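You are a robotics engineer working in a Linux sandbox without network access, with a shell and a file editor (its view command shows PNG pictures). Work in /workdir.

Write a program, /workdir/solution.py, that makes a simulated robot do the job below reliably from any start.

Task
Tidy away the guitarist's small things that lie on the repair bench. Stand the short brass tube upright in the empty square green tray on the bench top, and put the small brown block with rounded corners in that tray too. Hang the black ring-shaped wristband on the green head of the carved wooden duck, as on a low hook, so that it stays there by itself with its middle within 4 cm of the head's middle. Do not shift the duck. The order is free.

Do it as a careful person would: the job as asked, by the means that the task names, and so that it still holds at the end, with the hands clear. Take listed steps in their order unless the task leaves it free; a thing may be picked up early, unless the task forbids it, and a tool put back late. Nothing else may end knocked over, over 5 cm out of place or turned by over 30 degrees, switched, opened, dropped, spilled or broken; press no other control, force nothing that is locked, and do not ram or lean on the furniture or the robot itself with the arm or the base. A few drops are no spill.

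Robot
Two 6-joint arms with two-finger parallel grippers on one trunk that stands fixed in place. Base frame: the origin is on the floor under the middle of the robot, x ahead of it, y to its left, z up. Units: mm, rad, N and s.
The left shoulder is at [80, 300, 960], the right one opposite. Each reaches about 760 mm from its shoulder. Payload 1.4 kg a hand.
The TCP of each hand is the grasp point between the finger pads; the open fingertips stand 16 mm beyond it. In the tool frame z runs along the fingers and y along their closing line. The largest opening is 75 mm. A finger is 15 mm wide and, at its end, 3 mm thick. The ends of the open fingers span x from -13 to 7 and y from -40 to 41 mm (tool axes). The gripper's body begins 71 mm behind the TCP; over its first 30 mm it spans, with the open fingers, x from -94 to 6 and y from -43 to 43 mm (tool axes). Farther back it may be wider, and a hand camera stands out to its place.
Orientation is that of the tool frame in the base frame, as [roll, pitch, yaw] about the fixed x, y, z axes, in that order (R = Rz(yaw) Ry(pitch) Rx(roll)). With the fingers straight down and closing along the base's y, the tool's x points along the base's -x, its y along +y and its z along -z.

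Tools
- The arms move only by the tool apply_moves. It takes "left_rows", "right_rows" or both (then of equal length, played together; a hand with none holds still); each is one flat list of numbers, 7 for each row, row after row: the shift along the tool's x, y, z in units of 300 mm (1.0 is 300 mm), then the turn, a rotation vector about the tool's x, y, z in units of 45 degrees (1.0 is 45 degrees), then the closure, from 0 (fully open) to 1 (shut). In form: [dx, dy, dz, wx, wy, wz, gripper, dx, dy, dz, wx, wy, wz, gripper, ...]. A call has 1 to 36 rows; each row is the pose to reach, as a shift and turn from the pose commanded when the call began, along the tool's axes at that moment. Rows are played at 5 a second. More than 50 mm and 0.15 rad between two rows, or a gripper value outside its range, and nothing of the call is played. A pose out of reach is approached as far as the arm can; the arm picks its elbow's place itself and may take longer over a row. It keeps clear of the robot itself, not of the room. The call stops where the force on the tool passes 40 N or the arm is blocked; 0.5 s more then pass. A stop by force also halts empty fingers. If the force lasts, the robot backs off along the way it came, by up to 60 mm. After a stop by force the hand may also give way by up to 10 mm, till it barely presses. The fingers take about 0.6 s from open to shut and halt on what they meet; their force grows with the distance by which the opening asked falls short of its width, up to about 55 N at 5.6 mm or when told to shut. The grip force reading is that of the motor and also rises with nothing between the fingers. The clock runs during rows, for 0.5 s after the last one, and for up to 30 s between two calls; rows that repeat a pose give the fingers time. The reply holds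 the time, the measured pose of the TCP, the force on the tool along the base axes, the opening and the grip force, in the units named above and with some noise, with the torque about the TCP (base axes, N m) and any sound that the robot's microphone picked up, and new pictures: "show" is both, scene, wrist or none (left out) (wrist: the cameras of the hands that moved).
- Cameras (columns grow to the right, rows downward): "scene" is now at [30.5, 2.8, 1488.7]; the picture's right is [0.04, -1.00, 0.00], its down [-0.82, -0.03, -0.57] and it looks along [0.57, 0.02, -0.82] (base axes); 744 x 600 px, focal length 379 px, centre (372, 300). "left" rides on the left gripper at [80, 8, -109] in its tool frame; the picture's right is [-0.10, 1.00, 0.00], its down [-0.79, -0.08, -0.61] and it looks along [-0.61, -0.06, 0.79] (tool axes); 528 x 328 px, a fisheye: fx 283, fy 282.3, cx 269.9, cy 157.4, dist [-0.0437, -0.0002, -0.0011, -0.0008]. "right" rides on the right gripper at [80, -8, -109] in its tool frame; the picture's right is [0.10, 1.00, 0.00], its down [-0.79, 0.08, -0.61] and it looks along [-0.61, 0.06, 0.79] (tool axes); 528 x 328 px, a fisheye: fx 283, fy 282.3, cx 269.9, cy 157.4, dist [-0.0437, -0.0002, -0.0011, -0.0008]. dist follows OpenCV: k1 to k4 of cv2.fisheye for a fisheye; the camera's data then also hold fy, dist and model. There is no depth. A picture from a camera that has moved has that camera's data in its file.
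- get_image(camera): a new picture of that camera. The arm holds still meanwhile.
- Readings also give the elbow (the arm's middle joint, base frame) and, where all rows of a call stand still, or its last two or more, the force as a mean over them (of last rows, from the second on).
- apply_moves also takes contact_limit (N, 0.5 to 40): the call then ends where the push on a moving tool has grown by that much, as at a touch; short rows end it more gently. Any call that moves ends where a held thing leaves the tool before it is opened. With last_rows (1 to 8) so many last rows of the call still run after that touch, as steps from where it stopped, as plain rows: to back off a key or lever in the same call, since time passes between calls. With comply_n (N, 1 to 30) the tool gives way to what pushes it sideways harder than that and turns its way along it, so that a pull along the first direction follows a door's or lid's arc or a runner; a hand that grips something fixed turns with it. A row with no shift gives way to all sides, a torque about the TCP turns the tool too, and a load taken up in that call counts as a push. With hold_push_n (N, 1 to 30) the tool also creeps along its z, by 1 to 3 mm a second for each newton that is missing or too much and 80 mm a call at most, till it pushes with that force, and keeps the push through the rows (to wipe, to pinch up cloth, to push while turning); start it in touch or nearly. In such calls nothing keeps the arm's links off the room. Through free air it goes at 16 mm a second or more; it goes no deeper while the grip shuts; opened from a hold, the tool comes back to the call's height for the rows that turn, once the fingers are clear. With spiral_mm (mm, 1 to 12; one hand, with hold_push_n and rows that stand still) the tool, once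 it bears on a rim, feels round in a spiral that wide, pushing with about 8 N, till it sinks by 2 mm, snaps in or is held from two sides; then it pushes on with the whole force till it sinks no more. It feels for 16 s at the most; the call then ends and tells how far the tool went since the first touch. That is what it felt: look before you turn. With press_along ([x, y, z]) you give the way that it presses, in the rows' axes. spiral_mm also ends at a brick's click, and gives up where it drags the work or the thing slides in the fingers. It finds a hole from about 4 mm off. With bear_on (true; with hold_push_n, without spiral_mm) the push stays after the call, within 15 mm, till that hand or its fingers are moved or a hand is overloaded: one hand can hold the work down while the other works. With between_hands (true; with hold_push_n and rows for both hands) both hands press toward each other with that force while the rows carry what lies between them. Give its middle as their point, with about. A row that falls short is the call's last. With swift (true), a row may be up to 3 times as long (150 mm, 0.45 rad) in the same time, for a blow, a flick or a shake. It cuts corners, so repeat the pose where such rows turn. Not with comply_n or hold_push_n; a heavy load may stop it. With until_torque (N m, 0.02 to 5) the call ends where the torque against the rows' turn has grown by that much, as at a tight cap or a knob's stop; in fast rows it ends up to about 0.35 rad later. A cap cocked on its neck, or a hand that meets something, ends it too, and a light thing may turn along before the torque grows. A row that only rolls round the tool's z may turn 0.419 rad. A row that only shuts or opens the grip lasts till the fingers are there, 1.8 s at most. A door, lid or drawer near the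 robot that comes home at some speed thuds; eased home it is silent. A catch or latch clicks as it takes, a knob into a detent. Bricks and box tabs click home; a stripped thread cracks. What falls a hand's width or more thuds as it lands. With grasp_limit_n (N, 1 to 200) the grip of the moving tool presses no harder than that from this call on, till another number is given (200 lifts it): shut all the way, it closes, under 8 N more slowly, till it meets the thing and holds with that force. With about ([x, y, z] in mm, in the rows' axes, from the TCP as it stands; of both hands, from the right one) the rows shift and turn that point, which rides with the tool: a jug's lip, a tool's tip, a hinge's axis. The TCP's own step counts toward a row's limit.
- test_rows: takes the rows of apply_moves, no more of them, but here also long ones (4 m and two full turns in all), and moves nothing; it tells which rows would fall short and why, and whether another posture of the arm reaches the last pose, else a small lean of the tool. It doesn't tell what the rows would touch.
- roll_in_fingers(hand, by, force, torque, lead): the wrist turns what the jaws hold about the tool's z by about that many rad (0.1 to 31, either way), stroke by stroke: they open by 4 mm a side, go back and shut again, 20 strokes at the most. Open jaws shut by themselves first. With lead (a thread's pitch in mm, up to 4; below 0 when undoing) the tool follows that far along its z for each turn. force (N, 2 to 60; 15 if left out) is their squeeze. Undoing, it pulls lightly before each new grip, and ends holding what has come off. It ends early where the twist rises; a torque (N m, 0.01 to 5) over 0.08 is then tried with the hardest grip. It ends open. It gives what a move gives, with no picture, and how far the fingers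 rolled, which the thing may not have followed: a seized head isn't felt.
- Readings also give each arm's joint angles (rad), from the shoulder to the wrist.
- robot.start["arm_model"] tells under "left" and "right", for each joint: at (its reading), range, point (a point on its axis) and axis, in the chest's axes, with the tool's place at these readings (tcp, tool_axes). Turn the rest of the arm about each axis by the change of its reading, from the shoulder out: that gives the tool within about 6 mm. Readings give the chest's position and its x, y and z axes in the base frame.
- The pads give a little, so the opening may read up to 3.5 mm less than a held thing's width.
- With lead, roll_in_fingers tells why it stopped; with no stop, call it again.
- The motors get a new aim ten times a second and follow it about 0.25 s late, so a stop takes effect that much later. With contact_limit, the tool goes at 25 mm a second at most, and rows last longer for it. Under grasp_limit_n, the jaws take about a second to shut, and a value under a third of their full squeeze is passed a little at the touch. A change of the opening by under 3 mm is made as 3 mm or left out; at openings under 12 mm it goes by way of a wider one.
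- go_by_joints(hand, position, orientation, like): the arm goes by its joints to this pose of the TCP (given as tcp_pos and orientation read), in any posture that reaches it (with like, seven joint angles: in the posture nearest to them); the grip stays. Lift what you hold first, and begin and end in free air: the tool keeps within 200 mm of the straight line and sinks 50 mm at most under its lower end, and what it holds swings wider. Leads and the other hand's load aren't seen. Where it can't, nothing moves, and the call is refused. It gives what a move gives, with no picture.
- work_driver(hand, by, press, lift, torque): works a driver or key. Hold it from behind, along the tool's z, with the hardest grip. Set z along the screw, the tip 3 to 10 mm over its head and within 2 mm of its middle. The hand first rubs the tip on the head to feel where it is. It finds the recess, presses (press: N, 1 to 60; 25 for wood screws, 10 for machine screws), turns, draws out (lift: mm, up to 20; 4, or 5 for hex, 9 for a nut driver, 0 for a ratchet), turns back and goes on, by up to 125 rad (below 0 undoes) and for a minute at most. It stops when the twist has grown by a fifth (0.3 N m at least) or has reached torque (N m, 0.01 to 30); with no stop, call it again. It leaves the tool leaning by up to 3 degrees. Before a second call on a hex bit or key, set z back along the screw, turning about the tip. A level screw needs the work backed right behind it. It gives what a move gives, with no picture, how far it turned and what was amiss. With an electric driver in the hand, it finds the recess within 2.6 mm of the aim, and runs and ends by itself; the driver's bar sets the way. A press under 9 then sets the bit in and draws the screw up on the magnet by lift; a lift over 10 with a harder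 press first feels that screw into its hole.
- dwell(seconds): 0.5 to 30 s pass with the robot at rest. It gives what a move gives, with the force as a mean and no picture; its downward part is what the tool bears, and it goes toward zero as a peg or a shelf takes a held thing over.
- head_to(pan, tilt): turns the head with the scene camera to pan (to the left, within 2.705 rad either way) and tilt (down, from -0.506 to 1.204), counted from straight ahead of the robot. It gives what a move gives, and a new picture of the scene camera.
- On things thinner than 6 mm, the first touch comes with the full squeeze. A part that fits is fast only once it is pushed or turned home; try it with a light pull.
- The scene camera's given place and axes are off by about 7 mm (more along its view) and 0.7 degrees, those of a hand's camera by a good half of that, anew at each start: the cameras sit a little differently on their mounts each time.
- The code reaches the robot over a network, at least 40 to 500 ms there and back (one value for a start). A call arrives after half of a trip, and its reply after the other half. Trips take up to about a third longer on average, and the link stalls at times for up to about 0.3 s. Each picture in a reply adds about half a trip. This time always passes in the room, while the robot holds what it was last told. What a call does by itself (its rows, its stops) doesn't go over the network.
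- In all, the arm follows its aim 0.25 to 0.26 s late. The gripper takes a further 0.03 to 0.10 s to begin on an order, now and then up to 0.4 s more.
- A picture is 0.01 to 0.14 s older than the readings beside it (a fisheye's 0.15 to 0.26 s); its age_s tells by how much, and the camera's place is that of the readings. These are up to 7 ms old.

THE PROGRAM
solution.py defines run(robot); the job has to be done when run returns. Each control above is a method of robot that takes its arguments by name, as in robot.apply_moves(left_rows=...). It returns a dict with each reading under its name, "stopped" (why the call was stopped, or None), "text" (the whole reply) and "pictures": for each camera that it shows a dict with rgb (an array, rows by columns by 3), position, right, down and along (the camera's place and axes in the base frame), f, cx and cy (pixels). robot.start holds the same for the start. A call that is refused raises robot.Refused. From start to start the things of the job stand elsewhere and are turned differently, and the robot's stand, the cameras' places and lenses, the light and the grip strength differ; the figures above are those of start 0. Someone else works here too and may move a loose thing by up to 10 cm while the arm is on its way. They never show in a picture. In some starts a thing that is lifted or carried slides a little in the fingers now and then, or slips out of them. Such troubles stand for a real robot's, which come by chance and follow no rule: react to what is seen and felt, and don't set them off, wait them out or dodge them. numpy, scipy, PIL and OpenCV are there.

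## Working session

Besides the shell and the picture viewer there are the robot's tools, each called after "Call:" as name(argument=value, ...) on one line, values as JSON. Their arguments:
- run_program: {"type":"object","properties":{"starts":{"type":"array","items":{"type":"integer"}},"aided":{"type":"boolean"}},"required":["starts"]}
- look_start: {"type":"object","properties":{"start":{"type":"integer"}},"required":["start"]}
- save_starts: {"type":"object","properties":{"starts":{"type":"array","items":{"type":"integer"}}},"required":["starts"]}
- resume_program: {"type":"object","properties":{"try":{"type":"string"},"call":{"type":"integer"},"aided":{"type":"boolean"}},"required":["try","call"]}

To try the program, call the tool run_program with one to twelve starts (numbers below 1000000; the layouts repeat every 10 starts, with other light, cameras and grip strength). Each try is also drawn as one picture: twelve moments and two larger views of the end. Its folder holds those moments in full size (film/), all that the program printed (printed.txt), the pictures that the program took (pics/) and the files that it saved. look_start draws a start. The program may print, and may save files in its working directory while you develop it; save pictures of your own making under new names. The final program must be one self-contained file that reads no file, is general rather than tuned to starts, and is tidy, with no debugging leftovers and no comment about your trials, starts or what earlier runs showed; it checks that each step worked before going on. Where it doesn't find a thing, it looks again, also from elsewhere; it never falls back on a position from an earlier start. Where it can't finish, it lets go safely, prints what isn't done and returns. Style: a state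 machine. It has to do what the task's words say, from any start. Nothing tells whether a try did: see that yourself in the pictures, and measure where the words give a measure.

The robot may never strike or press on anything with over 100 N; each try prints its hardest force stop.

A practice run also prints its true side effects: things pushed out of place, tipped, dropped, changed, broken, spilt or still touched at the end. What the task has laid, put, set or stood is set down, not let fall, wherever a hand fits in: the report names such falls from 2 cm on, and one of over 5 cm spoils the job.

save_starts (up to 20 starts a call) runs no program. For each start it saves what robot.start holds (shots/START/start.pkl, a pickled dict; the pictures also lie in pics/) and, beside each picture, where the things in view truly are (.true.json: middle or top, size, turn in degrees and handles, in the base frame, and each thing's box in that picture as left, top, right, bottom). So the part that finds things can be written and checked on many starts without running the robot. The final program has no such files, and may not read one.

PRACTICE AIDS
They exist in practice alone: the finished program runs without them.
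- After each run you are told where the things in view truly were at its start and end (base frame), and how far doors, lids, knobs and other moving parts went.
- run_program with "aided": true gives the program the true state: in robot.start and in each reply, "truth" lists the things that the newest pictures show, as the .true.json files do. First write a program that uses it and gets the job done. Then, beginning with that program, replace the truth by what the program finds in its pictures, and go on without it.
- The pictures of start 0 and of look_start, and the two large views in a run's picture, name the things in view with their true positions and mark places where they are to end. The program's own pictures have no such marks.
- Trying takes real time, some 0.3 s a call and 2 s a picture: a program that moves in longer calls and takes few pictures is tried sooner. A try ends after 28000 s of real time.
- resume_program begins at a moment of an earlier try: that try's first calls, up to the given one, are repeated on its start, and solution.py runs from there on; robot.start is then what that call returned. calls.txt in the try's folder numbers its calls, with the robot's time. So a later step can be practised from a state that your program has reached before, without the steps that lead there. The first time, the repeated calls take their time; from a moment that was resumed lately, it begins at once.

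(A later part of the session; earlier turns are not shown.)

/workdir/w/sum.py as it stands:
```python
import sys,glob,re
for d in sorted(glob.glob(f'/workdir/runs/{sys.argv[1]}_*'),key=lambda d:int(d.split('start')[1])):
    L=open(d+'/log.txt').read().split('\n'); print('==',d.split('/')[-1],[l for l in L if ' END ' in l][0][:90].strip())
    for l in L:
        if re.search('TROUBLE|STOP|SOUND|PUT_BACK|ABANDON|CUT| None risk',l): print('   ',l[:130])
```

Call:
run_program(starts=[54,64,65,66,67,68,69,70,71,72])

```text
start 54: the program ran to its end; ended at 327 s after 146 calls; force stops 0; side effects: none; picture: runs/034_start54/film.png
truly, at the start (base frame, mm): brass slide middle [572.0, -66.0, 880.0], turned -59.0 degrees; green tested tray top [620.0, -220.0, 853.0], turned 0.0 degrees; felt waxing block middle [454.0, -107.0, 865.0], turned -77.0 degrees; wristband middle [580.0, 10.0, 857.0], turned 0.0 degrees; carved duck middle [563.0, 200.0, 918.0], turned 0.0 degrees; green tested tray middle [620.0, -220.0, 875.0], turned 0.0 degrees; red instrument lead plug middle [710.0, 348.0, 857.0], turned 0.0 degrees; fuzz pedal foot button middle [748.0, -300.0, 897.0], slid to -0.0 (shut 0.0, open 3.0); rechargeable battery middle [734.0, -186.0, 859.0], turned 99.0 degrees; red instrument lead far plug middle [750.0, 338.0, 857.0], turned 0.0 degrees; red instrument lead middle [730.0, 174.0, 854.0]; guitar lead far plug middle [555.0, 628.0, 857.0], turned -1.0 degrees; rechargeable battery middle [734.0, -138.0, 859.0], turned 94.0 degrees; blue instrument lead plug middle [785.0, 348.0, 857.0], turned 0.0 degrees; fuzz pedal middle [790.0, -300.0, 870.0], turned -90.0 degrees; nine volt battery middle [734.0, -90.0, 859.0], turned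 89.0 degrees
truly, at the end (base frame, mm): brass slide middle [598.0, -219.0, 884.0], turned -91.0 degrees; green tested tray top [620.0, -220.0, 853.0], turned 0.0 degrees; felt waxing block middle [654.0, -218.0, 869.0], turned -84.0 degrees; wristband middle [512.0, 204.0, 953.0], turned 20.0 degrees; carved duck middle [563.0, 200.0, 918.0], turned 0.0 degrees; guitar lead far plug middle [555.0, 628.0, 857.0], turned -1.0 degrees; green tested tray middle [620.0, -220.0, 875.0], turned 0.0 degrees
truly, parts that move: fuzz pedal foot button slides from 0 (shut) to 3 (open) mm: -0 at the start, -0 to -0 on the way, -0 at the end; fuzz pedal fuzz knob turns from 0 (shut) to 270 (open) degrees: 135 at the start, 135 to 135 on the way, 135 at the end; battery tester test button slides from 0 (shut) to 3 (open) mm: -0 at the start, -0 to -0 on the way, -0 at the end; fuzz pedal level knob turns from 0 (shut) to 270 (open) degrees: 135 at the start, 135 to 135 on the way, 135 at the end
approach: the block is not where it was
lift: the right hand was stopped: stopped in row 3 (right hand): the held thing left the tool; the commanded pose is now the measured one
Done.

start 64: the program ran to its end; ended at 230 s after 108 calls; force stops 0; side effects: none; picture: runs/034_start64/film.png
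truly, at the start (base frame, mm): brass slide middle [572.0, -66.0, 880.0], turned -59.0 degrees; green tested tray top [620.0, -220.0, 853.0], turned 0.0 degrees; felt waxing block middle [454.0, -107.0, 865.0], turned -77.0 degrees; wristband middle [580.0, 10.0, 857.0], turned 0.0 degrees; carved duck middle [563.0, 200.0, 918.0], turned 0.0 degrees; green tested tray middle [620.0, -220.0, 875.0], turned 0.0 degrees; red instrument lead plug middle [710.0, 348.0, 857.0], turned 0.0 degrees; fuzz pedal foot button middle [748.0, -300.0, 897.0], slid to -0.0 (shut 0.0, open 3.0); rechargeable battery middle [734.0, -186.0, 859.0], turned 99.0 degrees; red instrument lead far plug middle [750.0, 338.0, 857.0], turned 0.0 degrees; red instrument lead middle [730.0, 174.0, 854.0]; guitar lead far plug middle [555.0, 628.0, 857.0], turned -1.0 degrees; rechargeable battery middle [734.0, -138.0, 859.0], turned 94.0 degrees; blue instrument lead plug middle [785.0, 348.0, 857.0], turned 0.0 degrees; fuzz pedal middle [790.0, -300.0, 870.0], turned -90.0 degrees; nine volt battery middle [734.0, -90.0, 859.0], turned 89.0 degrees
truly, at the end (base frame, mm): brass slide middle [597.0, -220.0, 884.0], turned -75.0 degrees; green tested tray top [620.0, -220.0, 853.0], turned 0.0 degrees; felt waxing block middle [654.0, -219.0, 869.0], turned -81.0 degrees; wristband middle [512.0, 205.0, 953.0], turned 17.0 degrees; carved duck middle [564.0, 200.0, 918.0], turned 0.0 degrees; guitar lead far plug middle [555.0, 628.0, 857.0], turned -1.0 degrees; green tested tray middle [620.0, -220.0, 875.0], turned 0.0 degrees
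truly, parts that move: fuzz pedal foot button slides from 0 (shut) to 3 (open) mm: -0 at the start, -0 to -0 on the way, -0 at the end; fuzz pedal fuzz knob turns from 0 (shut) to 270 (open) degrees: 135 at the start, 135 to 135 on the way, 135 at the end; battery tester test button slides from 0 (shut) to 3 (open) mm: -0 at the start, -0 to -0 on the way, -0 at the end; fuzz pedal level knob turns from 0 (shut) to 270 (open) degrees: 135 at the start, 135 to 135 on the way, 135 at the end
approach: the block is not where it was
Done.

start 65: the program ran to its end; ended at 191 s after 94 calls; force stops 0; side effects: none; picture: runs/034_start65/film.png
truly, at the start (base frame, mm): brass slide middle [459.0, -4.0, 880.0], turned 153.0 degrees; green tested tray top [570.0, -220.0, 853.0], turned 0.0 degrees; felt waxing block middle [426.0, -170.0, 865.0], turned -98.0 degrees; wristband middle [530.0, 10.0, 857.0], turned 0.0 degrees; carved duck middle [513.0, 200.0, 918.0], turned 0.0 degrees; green tested tray middle [570.0, -220.0, 875.0], turned 0.0 degrees; red instrument lead plug middle [660.0, 348.0, 857.0], turned 0.0 degrees; fuzz pedal foot button middle [698.0, -300.0, 897.0], slid to -0.0 (shut 0.0, open 3.0); red instrument lead far plug middle [700.0, 338.0, 857.0], turned 0.0 degrees; rechargeable battery middle [684.0, -186.0, 859.0], turned 99.0 degrees; red instrument lead middle [680.0, 174.0, 854.0]; rechargeable battery middle [684.0, -138.0, 859.0], turned 94.0 degrees; blue instrument lead plug middle [735.0, 348.0, 857.0], turned 0.0 degrees; fuzz pedal middle [740.0, -300.0, 870.0], turned -90.0 degrees; guitar lead far plug middle [505.0, 628.0, 857.0], turned -1.0 degrees; fuzz pedal level knob middle [752.0, -326.0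, 899.0], turned to 135.0 degrees (shut 0.0, open 270.0)
truly, at the end (base frame, mm): brass slide middle [538.0, -200.0, 884.0], turned 108.0 degrees; felt waxing block middle [587.0, -220.0, 869.0], turned 174.0 degrees; wristband middle [462.0, 200.0, 954.0], turned 19.0 degrees; carved duck middle [513.0, 200.0, 918.0], turned 0.0 degrees; guitar lead far plug middle [505.0, 628.0, 857.0], turned -1.0 degrees; green tested tray middle [570.0, -220.0, 875.0], turned 0.0 degrees; red instrument lead plug middle [660.0, 348.0, 857.0], turned 0.0 degrees; fuzz pedal foot button middle [698.0, -300.0, 897.0], slid to -0.0 (shut 0.0, open 3.0); red instrument lead far plug middle [700.0, 338.0, 857.0], turned 0.0 degrees
truly, parts that move: fuzz pedal foot button slides from 0 (shut) to 3 (open) mm: -0 at the start, -0 to -0 on the way, -0 at the end; fuzz pedal level knob turns from 0 (shut) to 270 (open) degrees: 135 at the start, 135 to 135 on the way, 135 at the end; fuzz pedal fuzz knob turns from 0 (shut) to 270 (open) degrees: 135 at the start, 135 to 135 on the way, 135 at the end; battery tester test button slides from 0 (shut) to 3 (open) mm: -0 at the start, -0 to -0 on the way, -0 at the end
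Done.

start 66: the program ran to its end; ended at 186 s after 103 calls; force stops 0; side effects: none; picture: runs/034_start66/film.png
truly, at the start (base frame, mm): brass slide middle [547.0, -71.0, 880.0], turned -101.0 degrees; green tested tray top [620.0, -220.0, 853.0], turned 0.0 degrees; felt waxing block middle [476.0, -33.0, 865.0], turned -37.0 degrees; wristband middle [580.0, 10.0, 857.0], turned 0.0 degrees; carved duck middle [563.0, 200.0, 918.0], turned 0.0 degrees; green tested tray middle [620.0, -220.0, 875.0], turned 0.0 degrees; red instrument lead plug middle [710.0, 348.0, 857.0], turned 0.0 degrees; fuzz pedal foot button middle [748.0, -300.0, 897.0], slid to -0.0 (shut 0.0, open 3.0); red instrument lead far plug middle [750.0, 338.0, 857.0], turned 0.0 degrees; rechargeable battery middle [734.0, -186.0, 859.0], turned 99.0 degrees; red instrument lead middle [730.0, 174.0, 854.0]; guitar lead far plug middle [555.0, 628.0, 857.0], turned -1.0 degrees; rechargeable battery middle [734.0, -138.0, 859.0], turned 94.0 degrees; blue instrument lead plug middle [785.0, 348.0, 857.0], turned 0.0 degrees; fuzz pedal middle [790.0, -300.0, 870.0], turned -90.0 degrees; nine volt battery middle [734.0, -90.0, 859.0], turned 89.0 degrees
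truly, at the end (base frame, mm): brass slide middle [591.0, -243.0, 884.0], turned -125.0 degrees; green tested tray top [620.0, -220.0, 853.0], turned 0.0 degrees; felt waxing block middle [634.0, -201.0, 869.0], turned -66.0 degrees; wristband middle [512.0, 203.0, 954.0], turned 16.0 degrees; carved duck middle [563.0, 200.0, 918.0], turned 0.0 degrees; guitar lead far plug middle [555.0, 628.0, 857.0], turned -1.0 degrees; green tested tray middle [620.0, -220.0, 875.0], turned 0.0 degrees; red instrument lead plug middle [710.0, 348.0, 857.0], turned 0.0 degrees
truly, parts that move: fuzz pedal foot button slides from 0 (shut) to 3 (open) mm: -0 at the start, -0 to -0 on the way, -0 at the end; battery tester test button slides from 0 (shut) to 3 (open) mm: -0 at the start, -0 to -0 on the way, -0 at the end; fuzz pedal fuzz knob turns from 0 (shut) to 270 (open) degrees: 135 at the start, 135 to 135 on the way, 135 at the end; fuzz pedal level knob turns from 0 (shut) to 270 (open) degrees: 135 at the start, 135 to 135 on the way, 135 at the end
Done.

start 67: the program ran to its end; ended at 204 s after 94 calls; force stops 0; side effects: none; picture: runs/034_start67/film.png
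truly, at the start (base frame, mm): brass slide middle [453.0, -25.0, 880.0], turned 147.0 degrees; green tested tray top [570.0, -220.0, 853.0], turned 0.0 degrees; felt waxing block middle [419.0, -160.0, 865.0], turned -20.0 degrees; wristband middle [530.0, 10.0, 857.0], turned 0.0 degrees; carved duck middle [513.0, 200.0, 918.0], turned 0.0 degrees; green tested tray middle [570.0, -220.0, 875.0], turned 0.0 degrees; red instrument lead plug middle [660.0, 348.0, 857.0], turned 0.0 degrees; fuzz pedal foot button middle [698.0, -300.0, 897.0], slid to -0.0 (shut 0.0, open 3.0); red instrument lead far plug middle [700.0, 338.0, 857.0], turned 0.0 degrees; rechargeable battery middle [684.0, -186.0, 859.0], turned 99.0 degrees; red instrument lead middle [680.0, 174.0, 854.0]; rechargeable battery middle [684.0, -138.0, 859.0], turned 94.0 degrees; blue instrument lead plug middle [735.0, 348.0, 857.0], turned 0.0 degrees; fuzz pedal middle [740.0, -300.0, 870.0], turned -90.0 degrees; guitar lead far plug middle [505.0, 628.0, 857.0], turned -1.0 degrees; nine volt battery middle [684.0, -90.0, 859.0], turned 89.0 degrees
truly, at the end (base frame, mm): brass slide middle [537.0, -219.0, 884.0], turned 105.0 degrees; green tested tray top [571.0, -217.0, 853.0], turned 0.0 degrees; felt waxing block middle [590.0, -218.0, 869.0], turned -6.0 degrees; wristband middle [463.0, 201.0, 953.0], turned 17.0 degrees; carved duck middle [513.0, 200.0, 918.0], turned -1.0 degrees; guitar lead far plug middle [505.0, 628.0, 857.0], turned -1.0 degrees; green tested tray middle [571.0, -217.0, 875.0], turned 0.0 degrees; red instrument lead plug middle [660.0, 348.0, 857.0], turned 0.0 degrees; fuzz pedal foot button middle [698.0, -300.0, 897.0], slid to -0.0 (shut 0.0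, open 3.0); red instrument lead far plug middle [700.0, 338.0, 857.0], turned 0.0 degrees
truly, parts that move: fuzz pedal foot button slides from 0 (shut) to 3 (open) mm: -0 at the start, -0 to -0 on the way, -0 at the end; fuzz pedal fuzz knob turns from 0 (shut) to 270 (open) degrees: 135 at the start, 135 to 135 on the way, 135 at the end; fuzz pedal level knob turns from 0 (shut) to 270 (open) degrees: 135 at the start, 135 to 135 on the way, 135 at the end; battery tester test button slides from 0 (shut) to 3 (open) mm: -0 at the start, -0 to -0 on the way, -0 at the end
Done.

start 68: the program ran to its end; ended at 192 s after 106 calls; force stops 0; side effects: none; picture: runs/034_start68/film.png
truly, at the start (base frame, mm): brass slide middle [514.0, 6.0, 880.0], turned 28.0 degrees; green tested tray top [620.0, -170.0, 853.0], turned 0.0 degrees; felt waxing block middle [483.0, 84.0, 865.0], turned 7.0 degrees; wristband middle [580.0, 60.0, 857.0], turned 0.0 degrees; carved duck middle [563.0, 250.0, 918.0], turned 0.0 degrees; green tested tray middle [620.0, -170.0, 875.0], turned 0.0 degrees; fuzz pedal foot button middle [748.0, -250.0, 897.0], slid to -0.0 (shut 0.0, open 3.0); rechargeable battery middle [734.0, -136.0, 859.0], turned 99.0 degrees; fuzz pedal middle [790.0, -250.0, 870.0], turned -90.0 degrees; rechargeable battery middle [734.0, -88.0, 859.0], turned 94.0 degrees; fuzz pedal level knob middle [802.0, -276.0, 899.0], turned to 135.0 degrees (shut 0.0, open 270.0); fuzz pedal fuzz knob middle [802.0, -224.0, 899.0], turned to 135.0 degrees (shut 0.0, open 270.0); red instrument lead plug middle [710.0, 398.0, 857.0], turned 0.0 degrees; nine volt battery middle [734.0, -40.0, 859.0], turned 89.0 degrees; red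 instrument lead middle [730.0, 224.0, 854.0]; label roll middle [760.0, -540.0, 868.0], turned 0.0 degrees
truly, at the end (base frame, mm): brass slide middle [594.0, -190.0, 884.0], turned -22.0 degrees; green tested tray top [618.0, -167.0, 853.0], turned 1.0 degrees; felt waxing block middle [640.0, -148.0, 869.0], turned 42.0 degrees; wristband middle [511.0, 249.0, 954.0], turned 13.0 degrees; carved duck middle [563.0, 250.0, 918.0], turned 0.0 degrees; green tested tray middle [618.0, -167.0, 875.0], turned 1.0 degrees
truly, parts that move: fuzz pedal foot button slides from 0 (shut) to 3 (open) mm: -0 at the start, -0 to -0 on the way, -0 at the end; fuzz pedal level knob turns from 0 (shut) to 270 (open) degrees: 135 at the start, 135 to 135 on the way, 135 at the end; fuzz pedal fuzz knob turns from 0 (shut) to 270 (open) degrees: 135 at the start, 135 to 135 on the way, 135 at the end; battery tester test button slides from 0 (shut) to 3 (open) mm: -0 at the start, -0 to -0 on the way, -0 at the end
Done.

start 69: the program ran to its end; ended at 225 s after 123 calls; force stops 0; side effects: none; picture: runs/034_start69/film.png
truly, at the start (base frame, mm): brass slide middle [516.0, -40.0, 880.0], turned 178.0 degrees; green tested tray top [620.0, -220.0, 853.0], turned 0.0 degrees; felt waxing block middle [458.0, -152.0, 865.0], turned 175.0 degrees; wristband middle [580.0, 10.0, 857.0], turned 0.0 degrees; carved duck middle [563.0, 200.0, 918.0], turned 0.0 degrees; green tested tray middle [620.0, -220.0, 875.0], turned 0.0 degrees; red instrument lead plug middle [710.0, 348.0, 857.0], turned 0.0 degrees; fuzz pedal foot button middle [748.0, -300.0, 897.0], slid to -0.0 (shut 0.0, open 3.0); rechargeable battery middle [734.0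, -186.0, 859.0], turned 99.0 degrees; red instrument lead far plug middle [750.0, 338.0, 857.0], turned 0.0 degrees; red instrument lead middle [730.0, 174.0, 854.0]; guitar lead far plug middle [555.0, 628.0, 857.0], turned -1.0 degrees; rechargeable battery middle [734.0, -138.0, 859.0], turned 94.0 degrees; blue instrument lead plug middle [785.0, 348.0, 857.0], turned 0.0 degrees; fuzz pedal middle [790.0, -300.0, 870.0], turned -90.0 degrees; nine volt battery middle [734.0, -90.0, 859.0], turned 89.0 degrees
truly, at the end (base frame, mm): brass slide middle [655.0, -243.0, 884.0], turned 120.0 degrees; green tested tray top [620.0, -220.0, 853.0], turned 0.0 degrees; felt waxing block middle [635.0, -203.0, 869.0], turned -141.0 degrees; wristband middle [512.0, 204.0, 954.0], turned 19.0 degrees; carved duck middle [563.0, 200.0, 918.0], turned 0.0 degrees; guitar lead far plug middle [555.0, 628.0, 857.0], turned -1.0 degrees; green tested tray middle [620.0, -220.0, 875.0], turned 0.0 degrees; red instrument lead plug middle [710.0, 348.0, 857.0], turned 0.0 degrees
truly, parts that move: fuzz pedal foot button slides from 0 (shut) to 3 (open) mm: -0 at the start, -0 to -0 on the way, -0 at the end; fuzz pedal fuzz knob turns from 0 (shut) to 270 (open) degrees: 135 at the start, 135 to 135 on the way, 135 at the end; fuzz pedal level knob turns from 0 (shut) to 270 (open) degrees: 135 at the start, 135 to 135 on the way, 135 at the end; battery tester test button slides from 0 (shut) to 3 (open) mm: -0 at the start, -0 to -0 on the way, -0 at the end
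Done.

start 70: the program ran to its end; ended at 282 s after 132 calls; force stops 0; side effects: none; picture: runs/034_start70/film.png
truly, at the start (base frame, mm): brass slide middle [654.0, -57.0, 880.0], turned -162.0 degrees; green tested tray top [620.0, -270.0, 853.0], turned 0.0 degrees; felt waxing block middle [452.0, -204.0, 865.0], turned 136.0 degrees; wristband middle [580.0, -40.0, 857.0], turned 0.0 degrees; carved duck middle [563.0, 150.0, 918.0], turned 0.0 degrees; green tested tray middle [620.0, -270.0, 875.0], turned 0.0 degrees; red instrument lead plug middle [710.0, 298.0, 857.0], turned 0.0 degrees; guitar lead far plug middle [555.0, 578.0, 857.0], turned -1.0 degrees; rechargeable battery middle [734.0, -236.0, 859.0], turned 99.0 degrees; fuzz pedal foot button middle [748.0, -350.0, 897.0], slid to -0.0 (shut 0.0, open 3.0); red instrument lead far plug middle [750.0, 288.0, 857.0], turned 0.0 degrees; rechargeable battery middle [734.0, -188.0, 859.0], turned 94.0 degrees; nine volt battery middle [734.0, -140.0, 859.0], turned 89.0 degrees; red instrument lead middle [730.0, 124.0, 854.0]; blue instrument lead plug middle [785.0, 298.0, 857.0], turned 0.0 degrees; fuzz pedal middle [790.0, -350.0, 870.0], turned -90.0 degrees
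truly, at the end (base frame, mm): brass slide middle [599.0, -290.0, 884.0], turned 159.0 degrees; green tested tray top [620.0, -270.0, 853.0], turned 0.0 degrees; felt waxing block middle [638.0, -253.0, 869.0], turned -144.0 degrees; wristband middle [512.0, 154.0, 953.0], turned 19.0 degrees; carved duck middle [563.0, 150.0, 918.0], turned 0.0 degrees; guitar lead far plug middle [555.0, 578.0, 857.0], turned -1.0 degrees; green tested tray middle [620.0, -270.0, 875.0], turned 0.0 degrees
truly, parts that move: fuzz pedal foot button slides from 0 (shut) to 3 (open) mm: -0 at the start, -0 to -0 on the way, -0 at the end; fuzz pedal fuzz knob turns from 0 (shut) to 270 (open) degrees: 135 at the start, 135 to 135 on the way, 135 at the end; fuzz pedal level knob turns from 0 (shut) to 270 (open) degrees: 135 at the start, 135 to 135 on the way, 135 at the end; battery tester test button slides from 0 (shut) to 3 (open) mm: -0 at the start, -0 to -0 on the way, -0 at the end
approach: the block is not where it was
carry: the block slipped out of the fingers
Done.

start 71: the program ran to its end; ended at 223 s after 106 calls; force stops 0; side effects: none; picture: runs/034_start71/film.png
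truly, at the start (base frame, mm): brass slide middle [516.0, -38.0, 880.0], turned -106.0 degrees; green tested tray top [620.0, -220.0, 853.0], turned 0.0 degrees; felt waxing block middle [625.0, -93.0, 865.0], turned -22.0 degrees; wristband middle [580.0, 10.0, 857.0], turned 0.0 degrees; carved duck middle [563.0, 200.0, 918.0], turned 0.0 degrees; green tested tray middle [620.0, -220.0, 875.0], turned 0.0 degrees; red instrument lead plug middle [710.0, 348.0, 857.0], turned 0.0 degrees; fuzz pedal foot button middle [748.0, -300.0, 897.0], slid to -0.0 (shut 0.0, open 3.0); rechargeable battery middle [734.0, -186.0, 859.0], turned 99.0 degrees; red instrument lead far plug middle [750.0, 338.0, 857.0], turned 0.0 degrees; red instrument lead middle [730.0, 174.0, 854.0]; guitar lead far plug middle [555.0, 628.0, 857.0], turned -1.0 degrees; rechargeable battery middle [734.0, -138.0, 859.0], turned 94.0 degrees; blue instrument lead plug middle [785.0, 348.0, 857.0], turned 0.0 degrees; fuzz pedal middle [790.0, -300.0, 870.0], turned -90.0 degrees; nine volt battery middle [734.0, -90.0, 859.0], turned 89.0 degrees
truly, at the end (base frame, mm): brass slide middle [654.0, -197.0, 884.0], turned -151.0 degrees; green tested tray top [620.0, -220.0, 853.0], turned 0.0 degrees; felt waxing block middle [610.0, -226.0, 871.0], turned -89.0 degrees; wristband middle [513.0, 202.0, 953.0], turned 17.0 degrees; carved duck middle [563.0, 200.0, 918.0], turned 0.0 degrees; guitar lead far plug middle [555.0, 628.0, 857.0], turned -1.0 degrees; green tested tray middle [620.0, -220.0, 875.0], turned 0.0 degrees
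truly, parts that move: fuzz pedal foot button slides from 0 (shut) to 3 (open) mm: -0 at the start, -0 to -0 on the way, -0 at the end; battery tester test button slides from 0 (shut) to 3 (open) mm: -0 at the start, -0 to -0 on the way, -0 at the end; fuzz pedal fuzz knob turns from 0 (shut) to 270 (open) degrees: 135 at the start, 135 to 135 on the way, 135 at the end; fuzz pedal level knob turns from 0 (shut) to 270 (open) degrees: 135 at the start, 135 to 135 on the way, 135 at the end
carry: the block slipped out of the fingers
Done.

start 72: the program ran to its end; ended at 219 s after 100 calls; force stops 0; side effects: none; picture: runs/034_start72/film.png
truly, at the start (base frame, mm): brass slide middle [654.0, -26.0, 880.0], turned -165.0 degrees; green tested tray top [620.0, -220.0, 853.0], turned 0.0 degrees; felt waxing block middle [444.0, -71.0, 865.0], turned 57.0 degrees; wristband middle [580.0, 10.0, 857.0], turned 0.0 degrees; carved duck middle [563.0, 200.0, 918.0], turned 0.0 degrees; green tested tray middle [620.0, -220.0, 875.0], turned 0.0 degrees; red instrument lead plug middle [710.0, 348.0, 857.0], turned 0.0 degrees; fuzz pedal foot button middle [748.0, -300.0, 897.0], slid to -0.0 (shut 0.0, open 3.0); red instrument lead far plug middle [750.0, 338.0, 857.0], turned 0.0 degrees; rechargeable battery middle [734.0, -186.0, 859.0], turned 99.0 degrees; red instrument lead middle [730.0, 174.0, 854.0]; guitar lead far plug middle [555.0, 628.0, 857.0], turned -1.0 degrees; rechargeable battery middle [734.0, -138.0, 859.0], turned 94.0 degrees; blue instrument lead plug middle [785.0, 348.0, 857.0], turned 0.0 degrees; fuzz pedal middle [790.0, -300.0, 870.0], turned -90.0 degrees; nine volt battery middle [734.0, -90.0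, 859.0], turned 89.0 degrees
truly, at the end (base frame, mm): brass slide middle [654.0, -243.0, 884.0], turned 159.0 degrees; green tested tray top [620.0, -220.0, 853.0], turned 0.0 degrees; felt waxing block middle [638.0, -201.0, 869.0], turned 40.0 degrees; wristband middle [512.0, 204.0, 954.0], turned 18.0 degrees; carved duck middle [563.0, 200.0, 918.0], turned 0.0 degrees; guitar lead far plug middle [555.0, 628.0, 857.0], turned -1.0 degrees; green tested tray middle [620.0, -220.0, 875.0], turned 0.0 degrees; red instrument lead plug middle [710.0, 348.0, 857.0], turned 0.0 degrees
truly, parts that move: fuzz pedal foot button slides from 0 (shut) to 3 (open) mm: -0 at the start, -0 to -0 on the way, -0 at the end; fuzz pedal fuzz knob turns from 0 (shut) to 270 (open) degrees: 135 at the start, 135 to 135 on the way, 135 at the end; battery tester test button slides from 0 (shut) to 3 (open) mm: -0 at the start, -0 to -0 on the way, -0 at the end; fuzz pedal level knob turns from 0 (shut) to 270 (open) degrees: 135 at the start, 135 to 135 on the way, 135 at the end
Done.
```

```bash
cd /workdir; python3 w/sum.py 034 | cut -c1-140; f(){ cut -c1-165 runs/034_start$1/log.txt | awk "\$1>=$2 && \$1<=$3" | grep -v "${4:-watch#}"; echo; }; grep -B6 -A9 "is not where" runs/034_start64/log.txt | cut -c1-160; grep -B3 "is not where" runs/034_start54/log.txt runs/034_start70/log.txt -h| cut -c1-160
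```

```text
== 034_start54 326 END effort 46 {'block': True, 'tube': True, 'band': True} []
       46   TROUBLE Trouble('the block is not where it was')
       92 STOP c30 stopped in row 3 (right hand): the held thing left the tool; the commanded pose is now the measured one
       92   TROUBLE Trouble('the right hand was stopped: stopped in row 3 (right hand): the held thing left the tool; the commanded po
== 034_start64 230 END effort 35 {'block': True, 'tube': True, 'band': True} []
       45   TROUBLE Trouble('the block is not where it was')
== 034_start65 191 END effort 26 {'block': True, 'tube': True, 'band': True} []
== 034_start66 186 END effort 26 {'block': True, 'tube': True, 'band': True} []
== 034_start67 204 END effort 26 {'block': True, 'tube': True, 'band': True} []
== 034_start68 192 END effort 26 {'block': True, 'tube': True, 'band': True} []
== 034_start69 225 END effort 32 {'block': True, 'tube': True, 'band': True} []
       54 PUT_BACK c23
== 034_start70 282 END effort 47 {'block': True, 'tube': True, 'band': True} []
       46   TROUBLE Trouble('the block is not where it was')
       89 STOP c33 stopped in row 4 (right hand): the held thing left the tool; the commanded pose is now the measured one
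       89   TROUBLE Trouble('the block slipped out of the fingers')
== 034_start71 223 END effort 32 {'block': True, 'tube': True, 'band': True} []
      136 STOP c67 stopped in row 7 (right hand): the held thing left the tool; the commanded pose is now the measured one
      136   TROUBLE Trouble('the block slipped out of the fingers')
== 034_start72 218 END effort 26 {'block': True, 'tube': True, 'band': True} []
   41   look#2 c12 d[-0.6  0.2 -0.2] 0.4 tray:0.80/0.5 duck:0.64/1.0 tube:0.73/0.5  block@[ 456.8 -114.2  865. ] 0.1s
   41   watch#3 c12  duck:0.71/1.0 band:0.54/1.0 block:0.88/1.0 tube:0.80/1.0  0.1s
   45     gone block 0.02/1.0
   45   look#4 c14 d[ 0.8  0.  -3.3] 0.6 tray:0.86/0.8 duck:0.56/1.0 band:0.89/0.8 tube:0.87/1.0 LOST block block@[ 456.8 -114.2  865. ] 0.2s
   45     search block 0.46/1.0 [ 469.2 -166.2  865. ] up[0. 0. 1.]
   45   watch#5 c14  duck:0.72/1.0 band:0.56/1.0 LOST block 0.1s
   45   TROUBLE Trouble('the block is not where it was')
   45 RECOVER c14
   50 SURVEY c15
   58     search band 0.55/1.0 [586.2   1.  857. ] up[0. 0. 1.]
   58     search block 0.86/1.0 [ 469.8 -165.   865. ] up[0. 0. 1.]
   58   scene#6 c18  tray:0.90/1.0 duck:0.74/1.0 band:0.55/1.0 block:0.86/1.0 tube:0.82/1.0  1.7s
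   58 CHOOSE c18
   58   plan block right block risk 0.15 open 75 at [ 467.1 -166.   870.2] lean 44 head 13 4.1s  
   58 APPROACH c18
   70   look#7 c21 d[ 0.1 -1.2  0.8] 0.7 tray:0.90/0.5 duck:0.56/1.0 band:0.88/0.8 tube:0.84/0.7  block@[ 469.9 -165.3  865. ] 0.1s
   46     gone block 0.00/1.0
   46   look#4 c14 d[ 1.1  0.5 -3.3] 0.6 tray:0.81/0.7 duck:0.57/1.0 band:0.87/0.7 tube:0.87/1.0 LOST block block@[ 456.2 -118.9  865. ] 0.2s
   46   watch#5 c14  duck:0.70/1.0 band:0.47/1.0 tube:0.13/0.2 LOST block 0.1s
   46   TROUBLE Trouble('the block is not where it was')
--
   46   look#4 c14 d[ 0.1  2.2 -2.1] 0.4 tray:0.88/0.8 band:0.90/0.9 tube:0.81/0.9 LOST block block@[ 449.3 -201.9  865. ] 0.2s
   46     search block 0.18/0.9 [ 437.7 -251.7  875. ] up[-1.  0.  0.]
   46   watch#5 c14  duck:0.71/1.0 band:0.73/1.0 tube:0.82/1.0 LOST block 0.1s
   46   TROUBLE Trouble('the block is not where it was')
```

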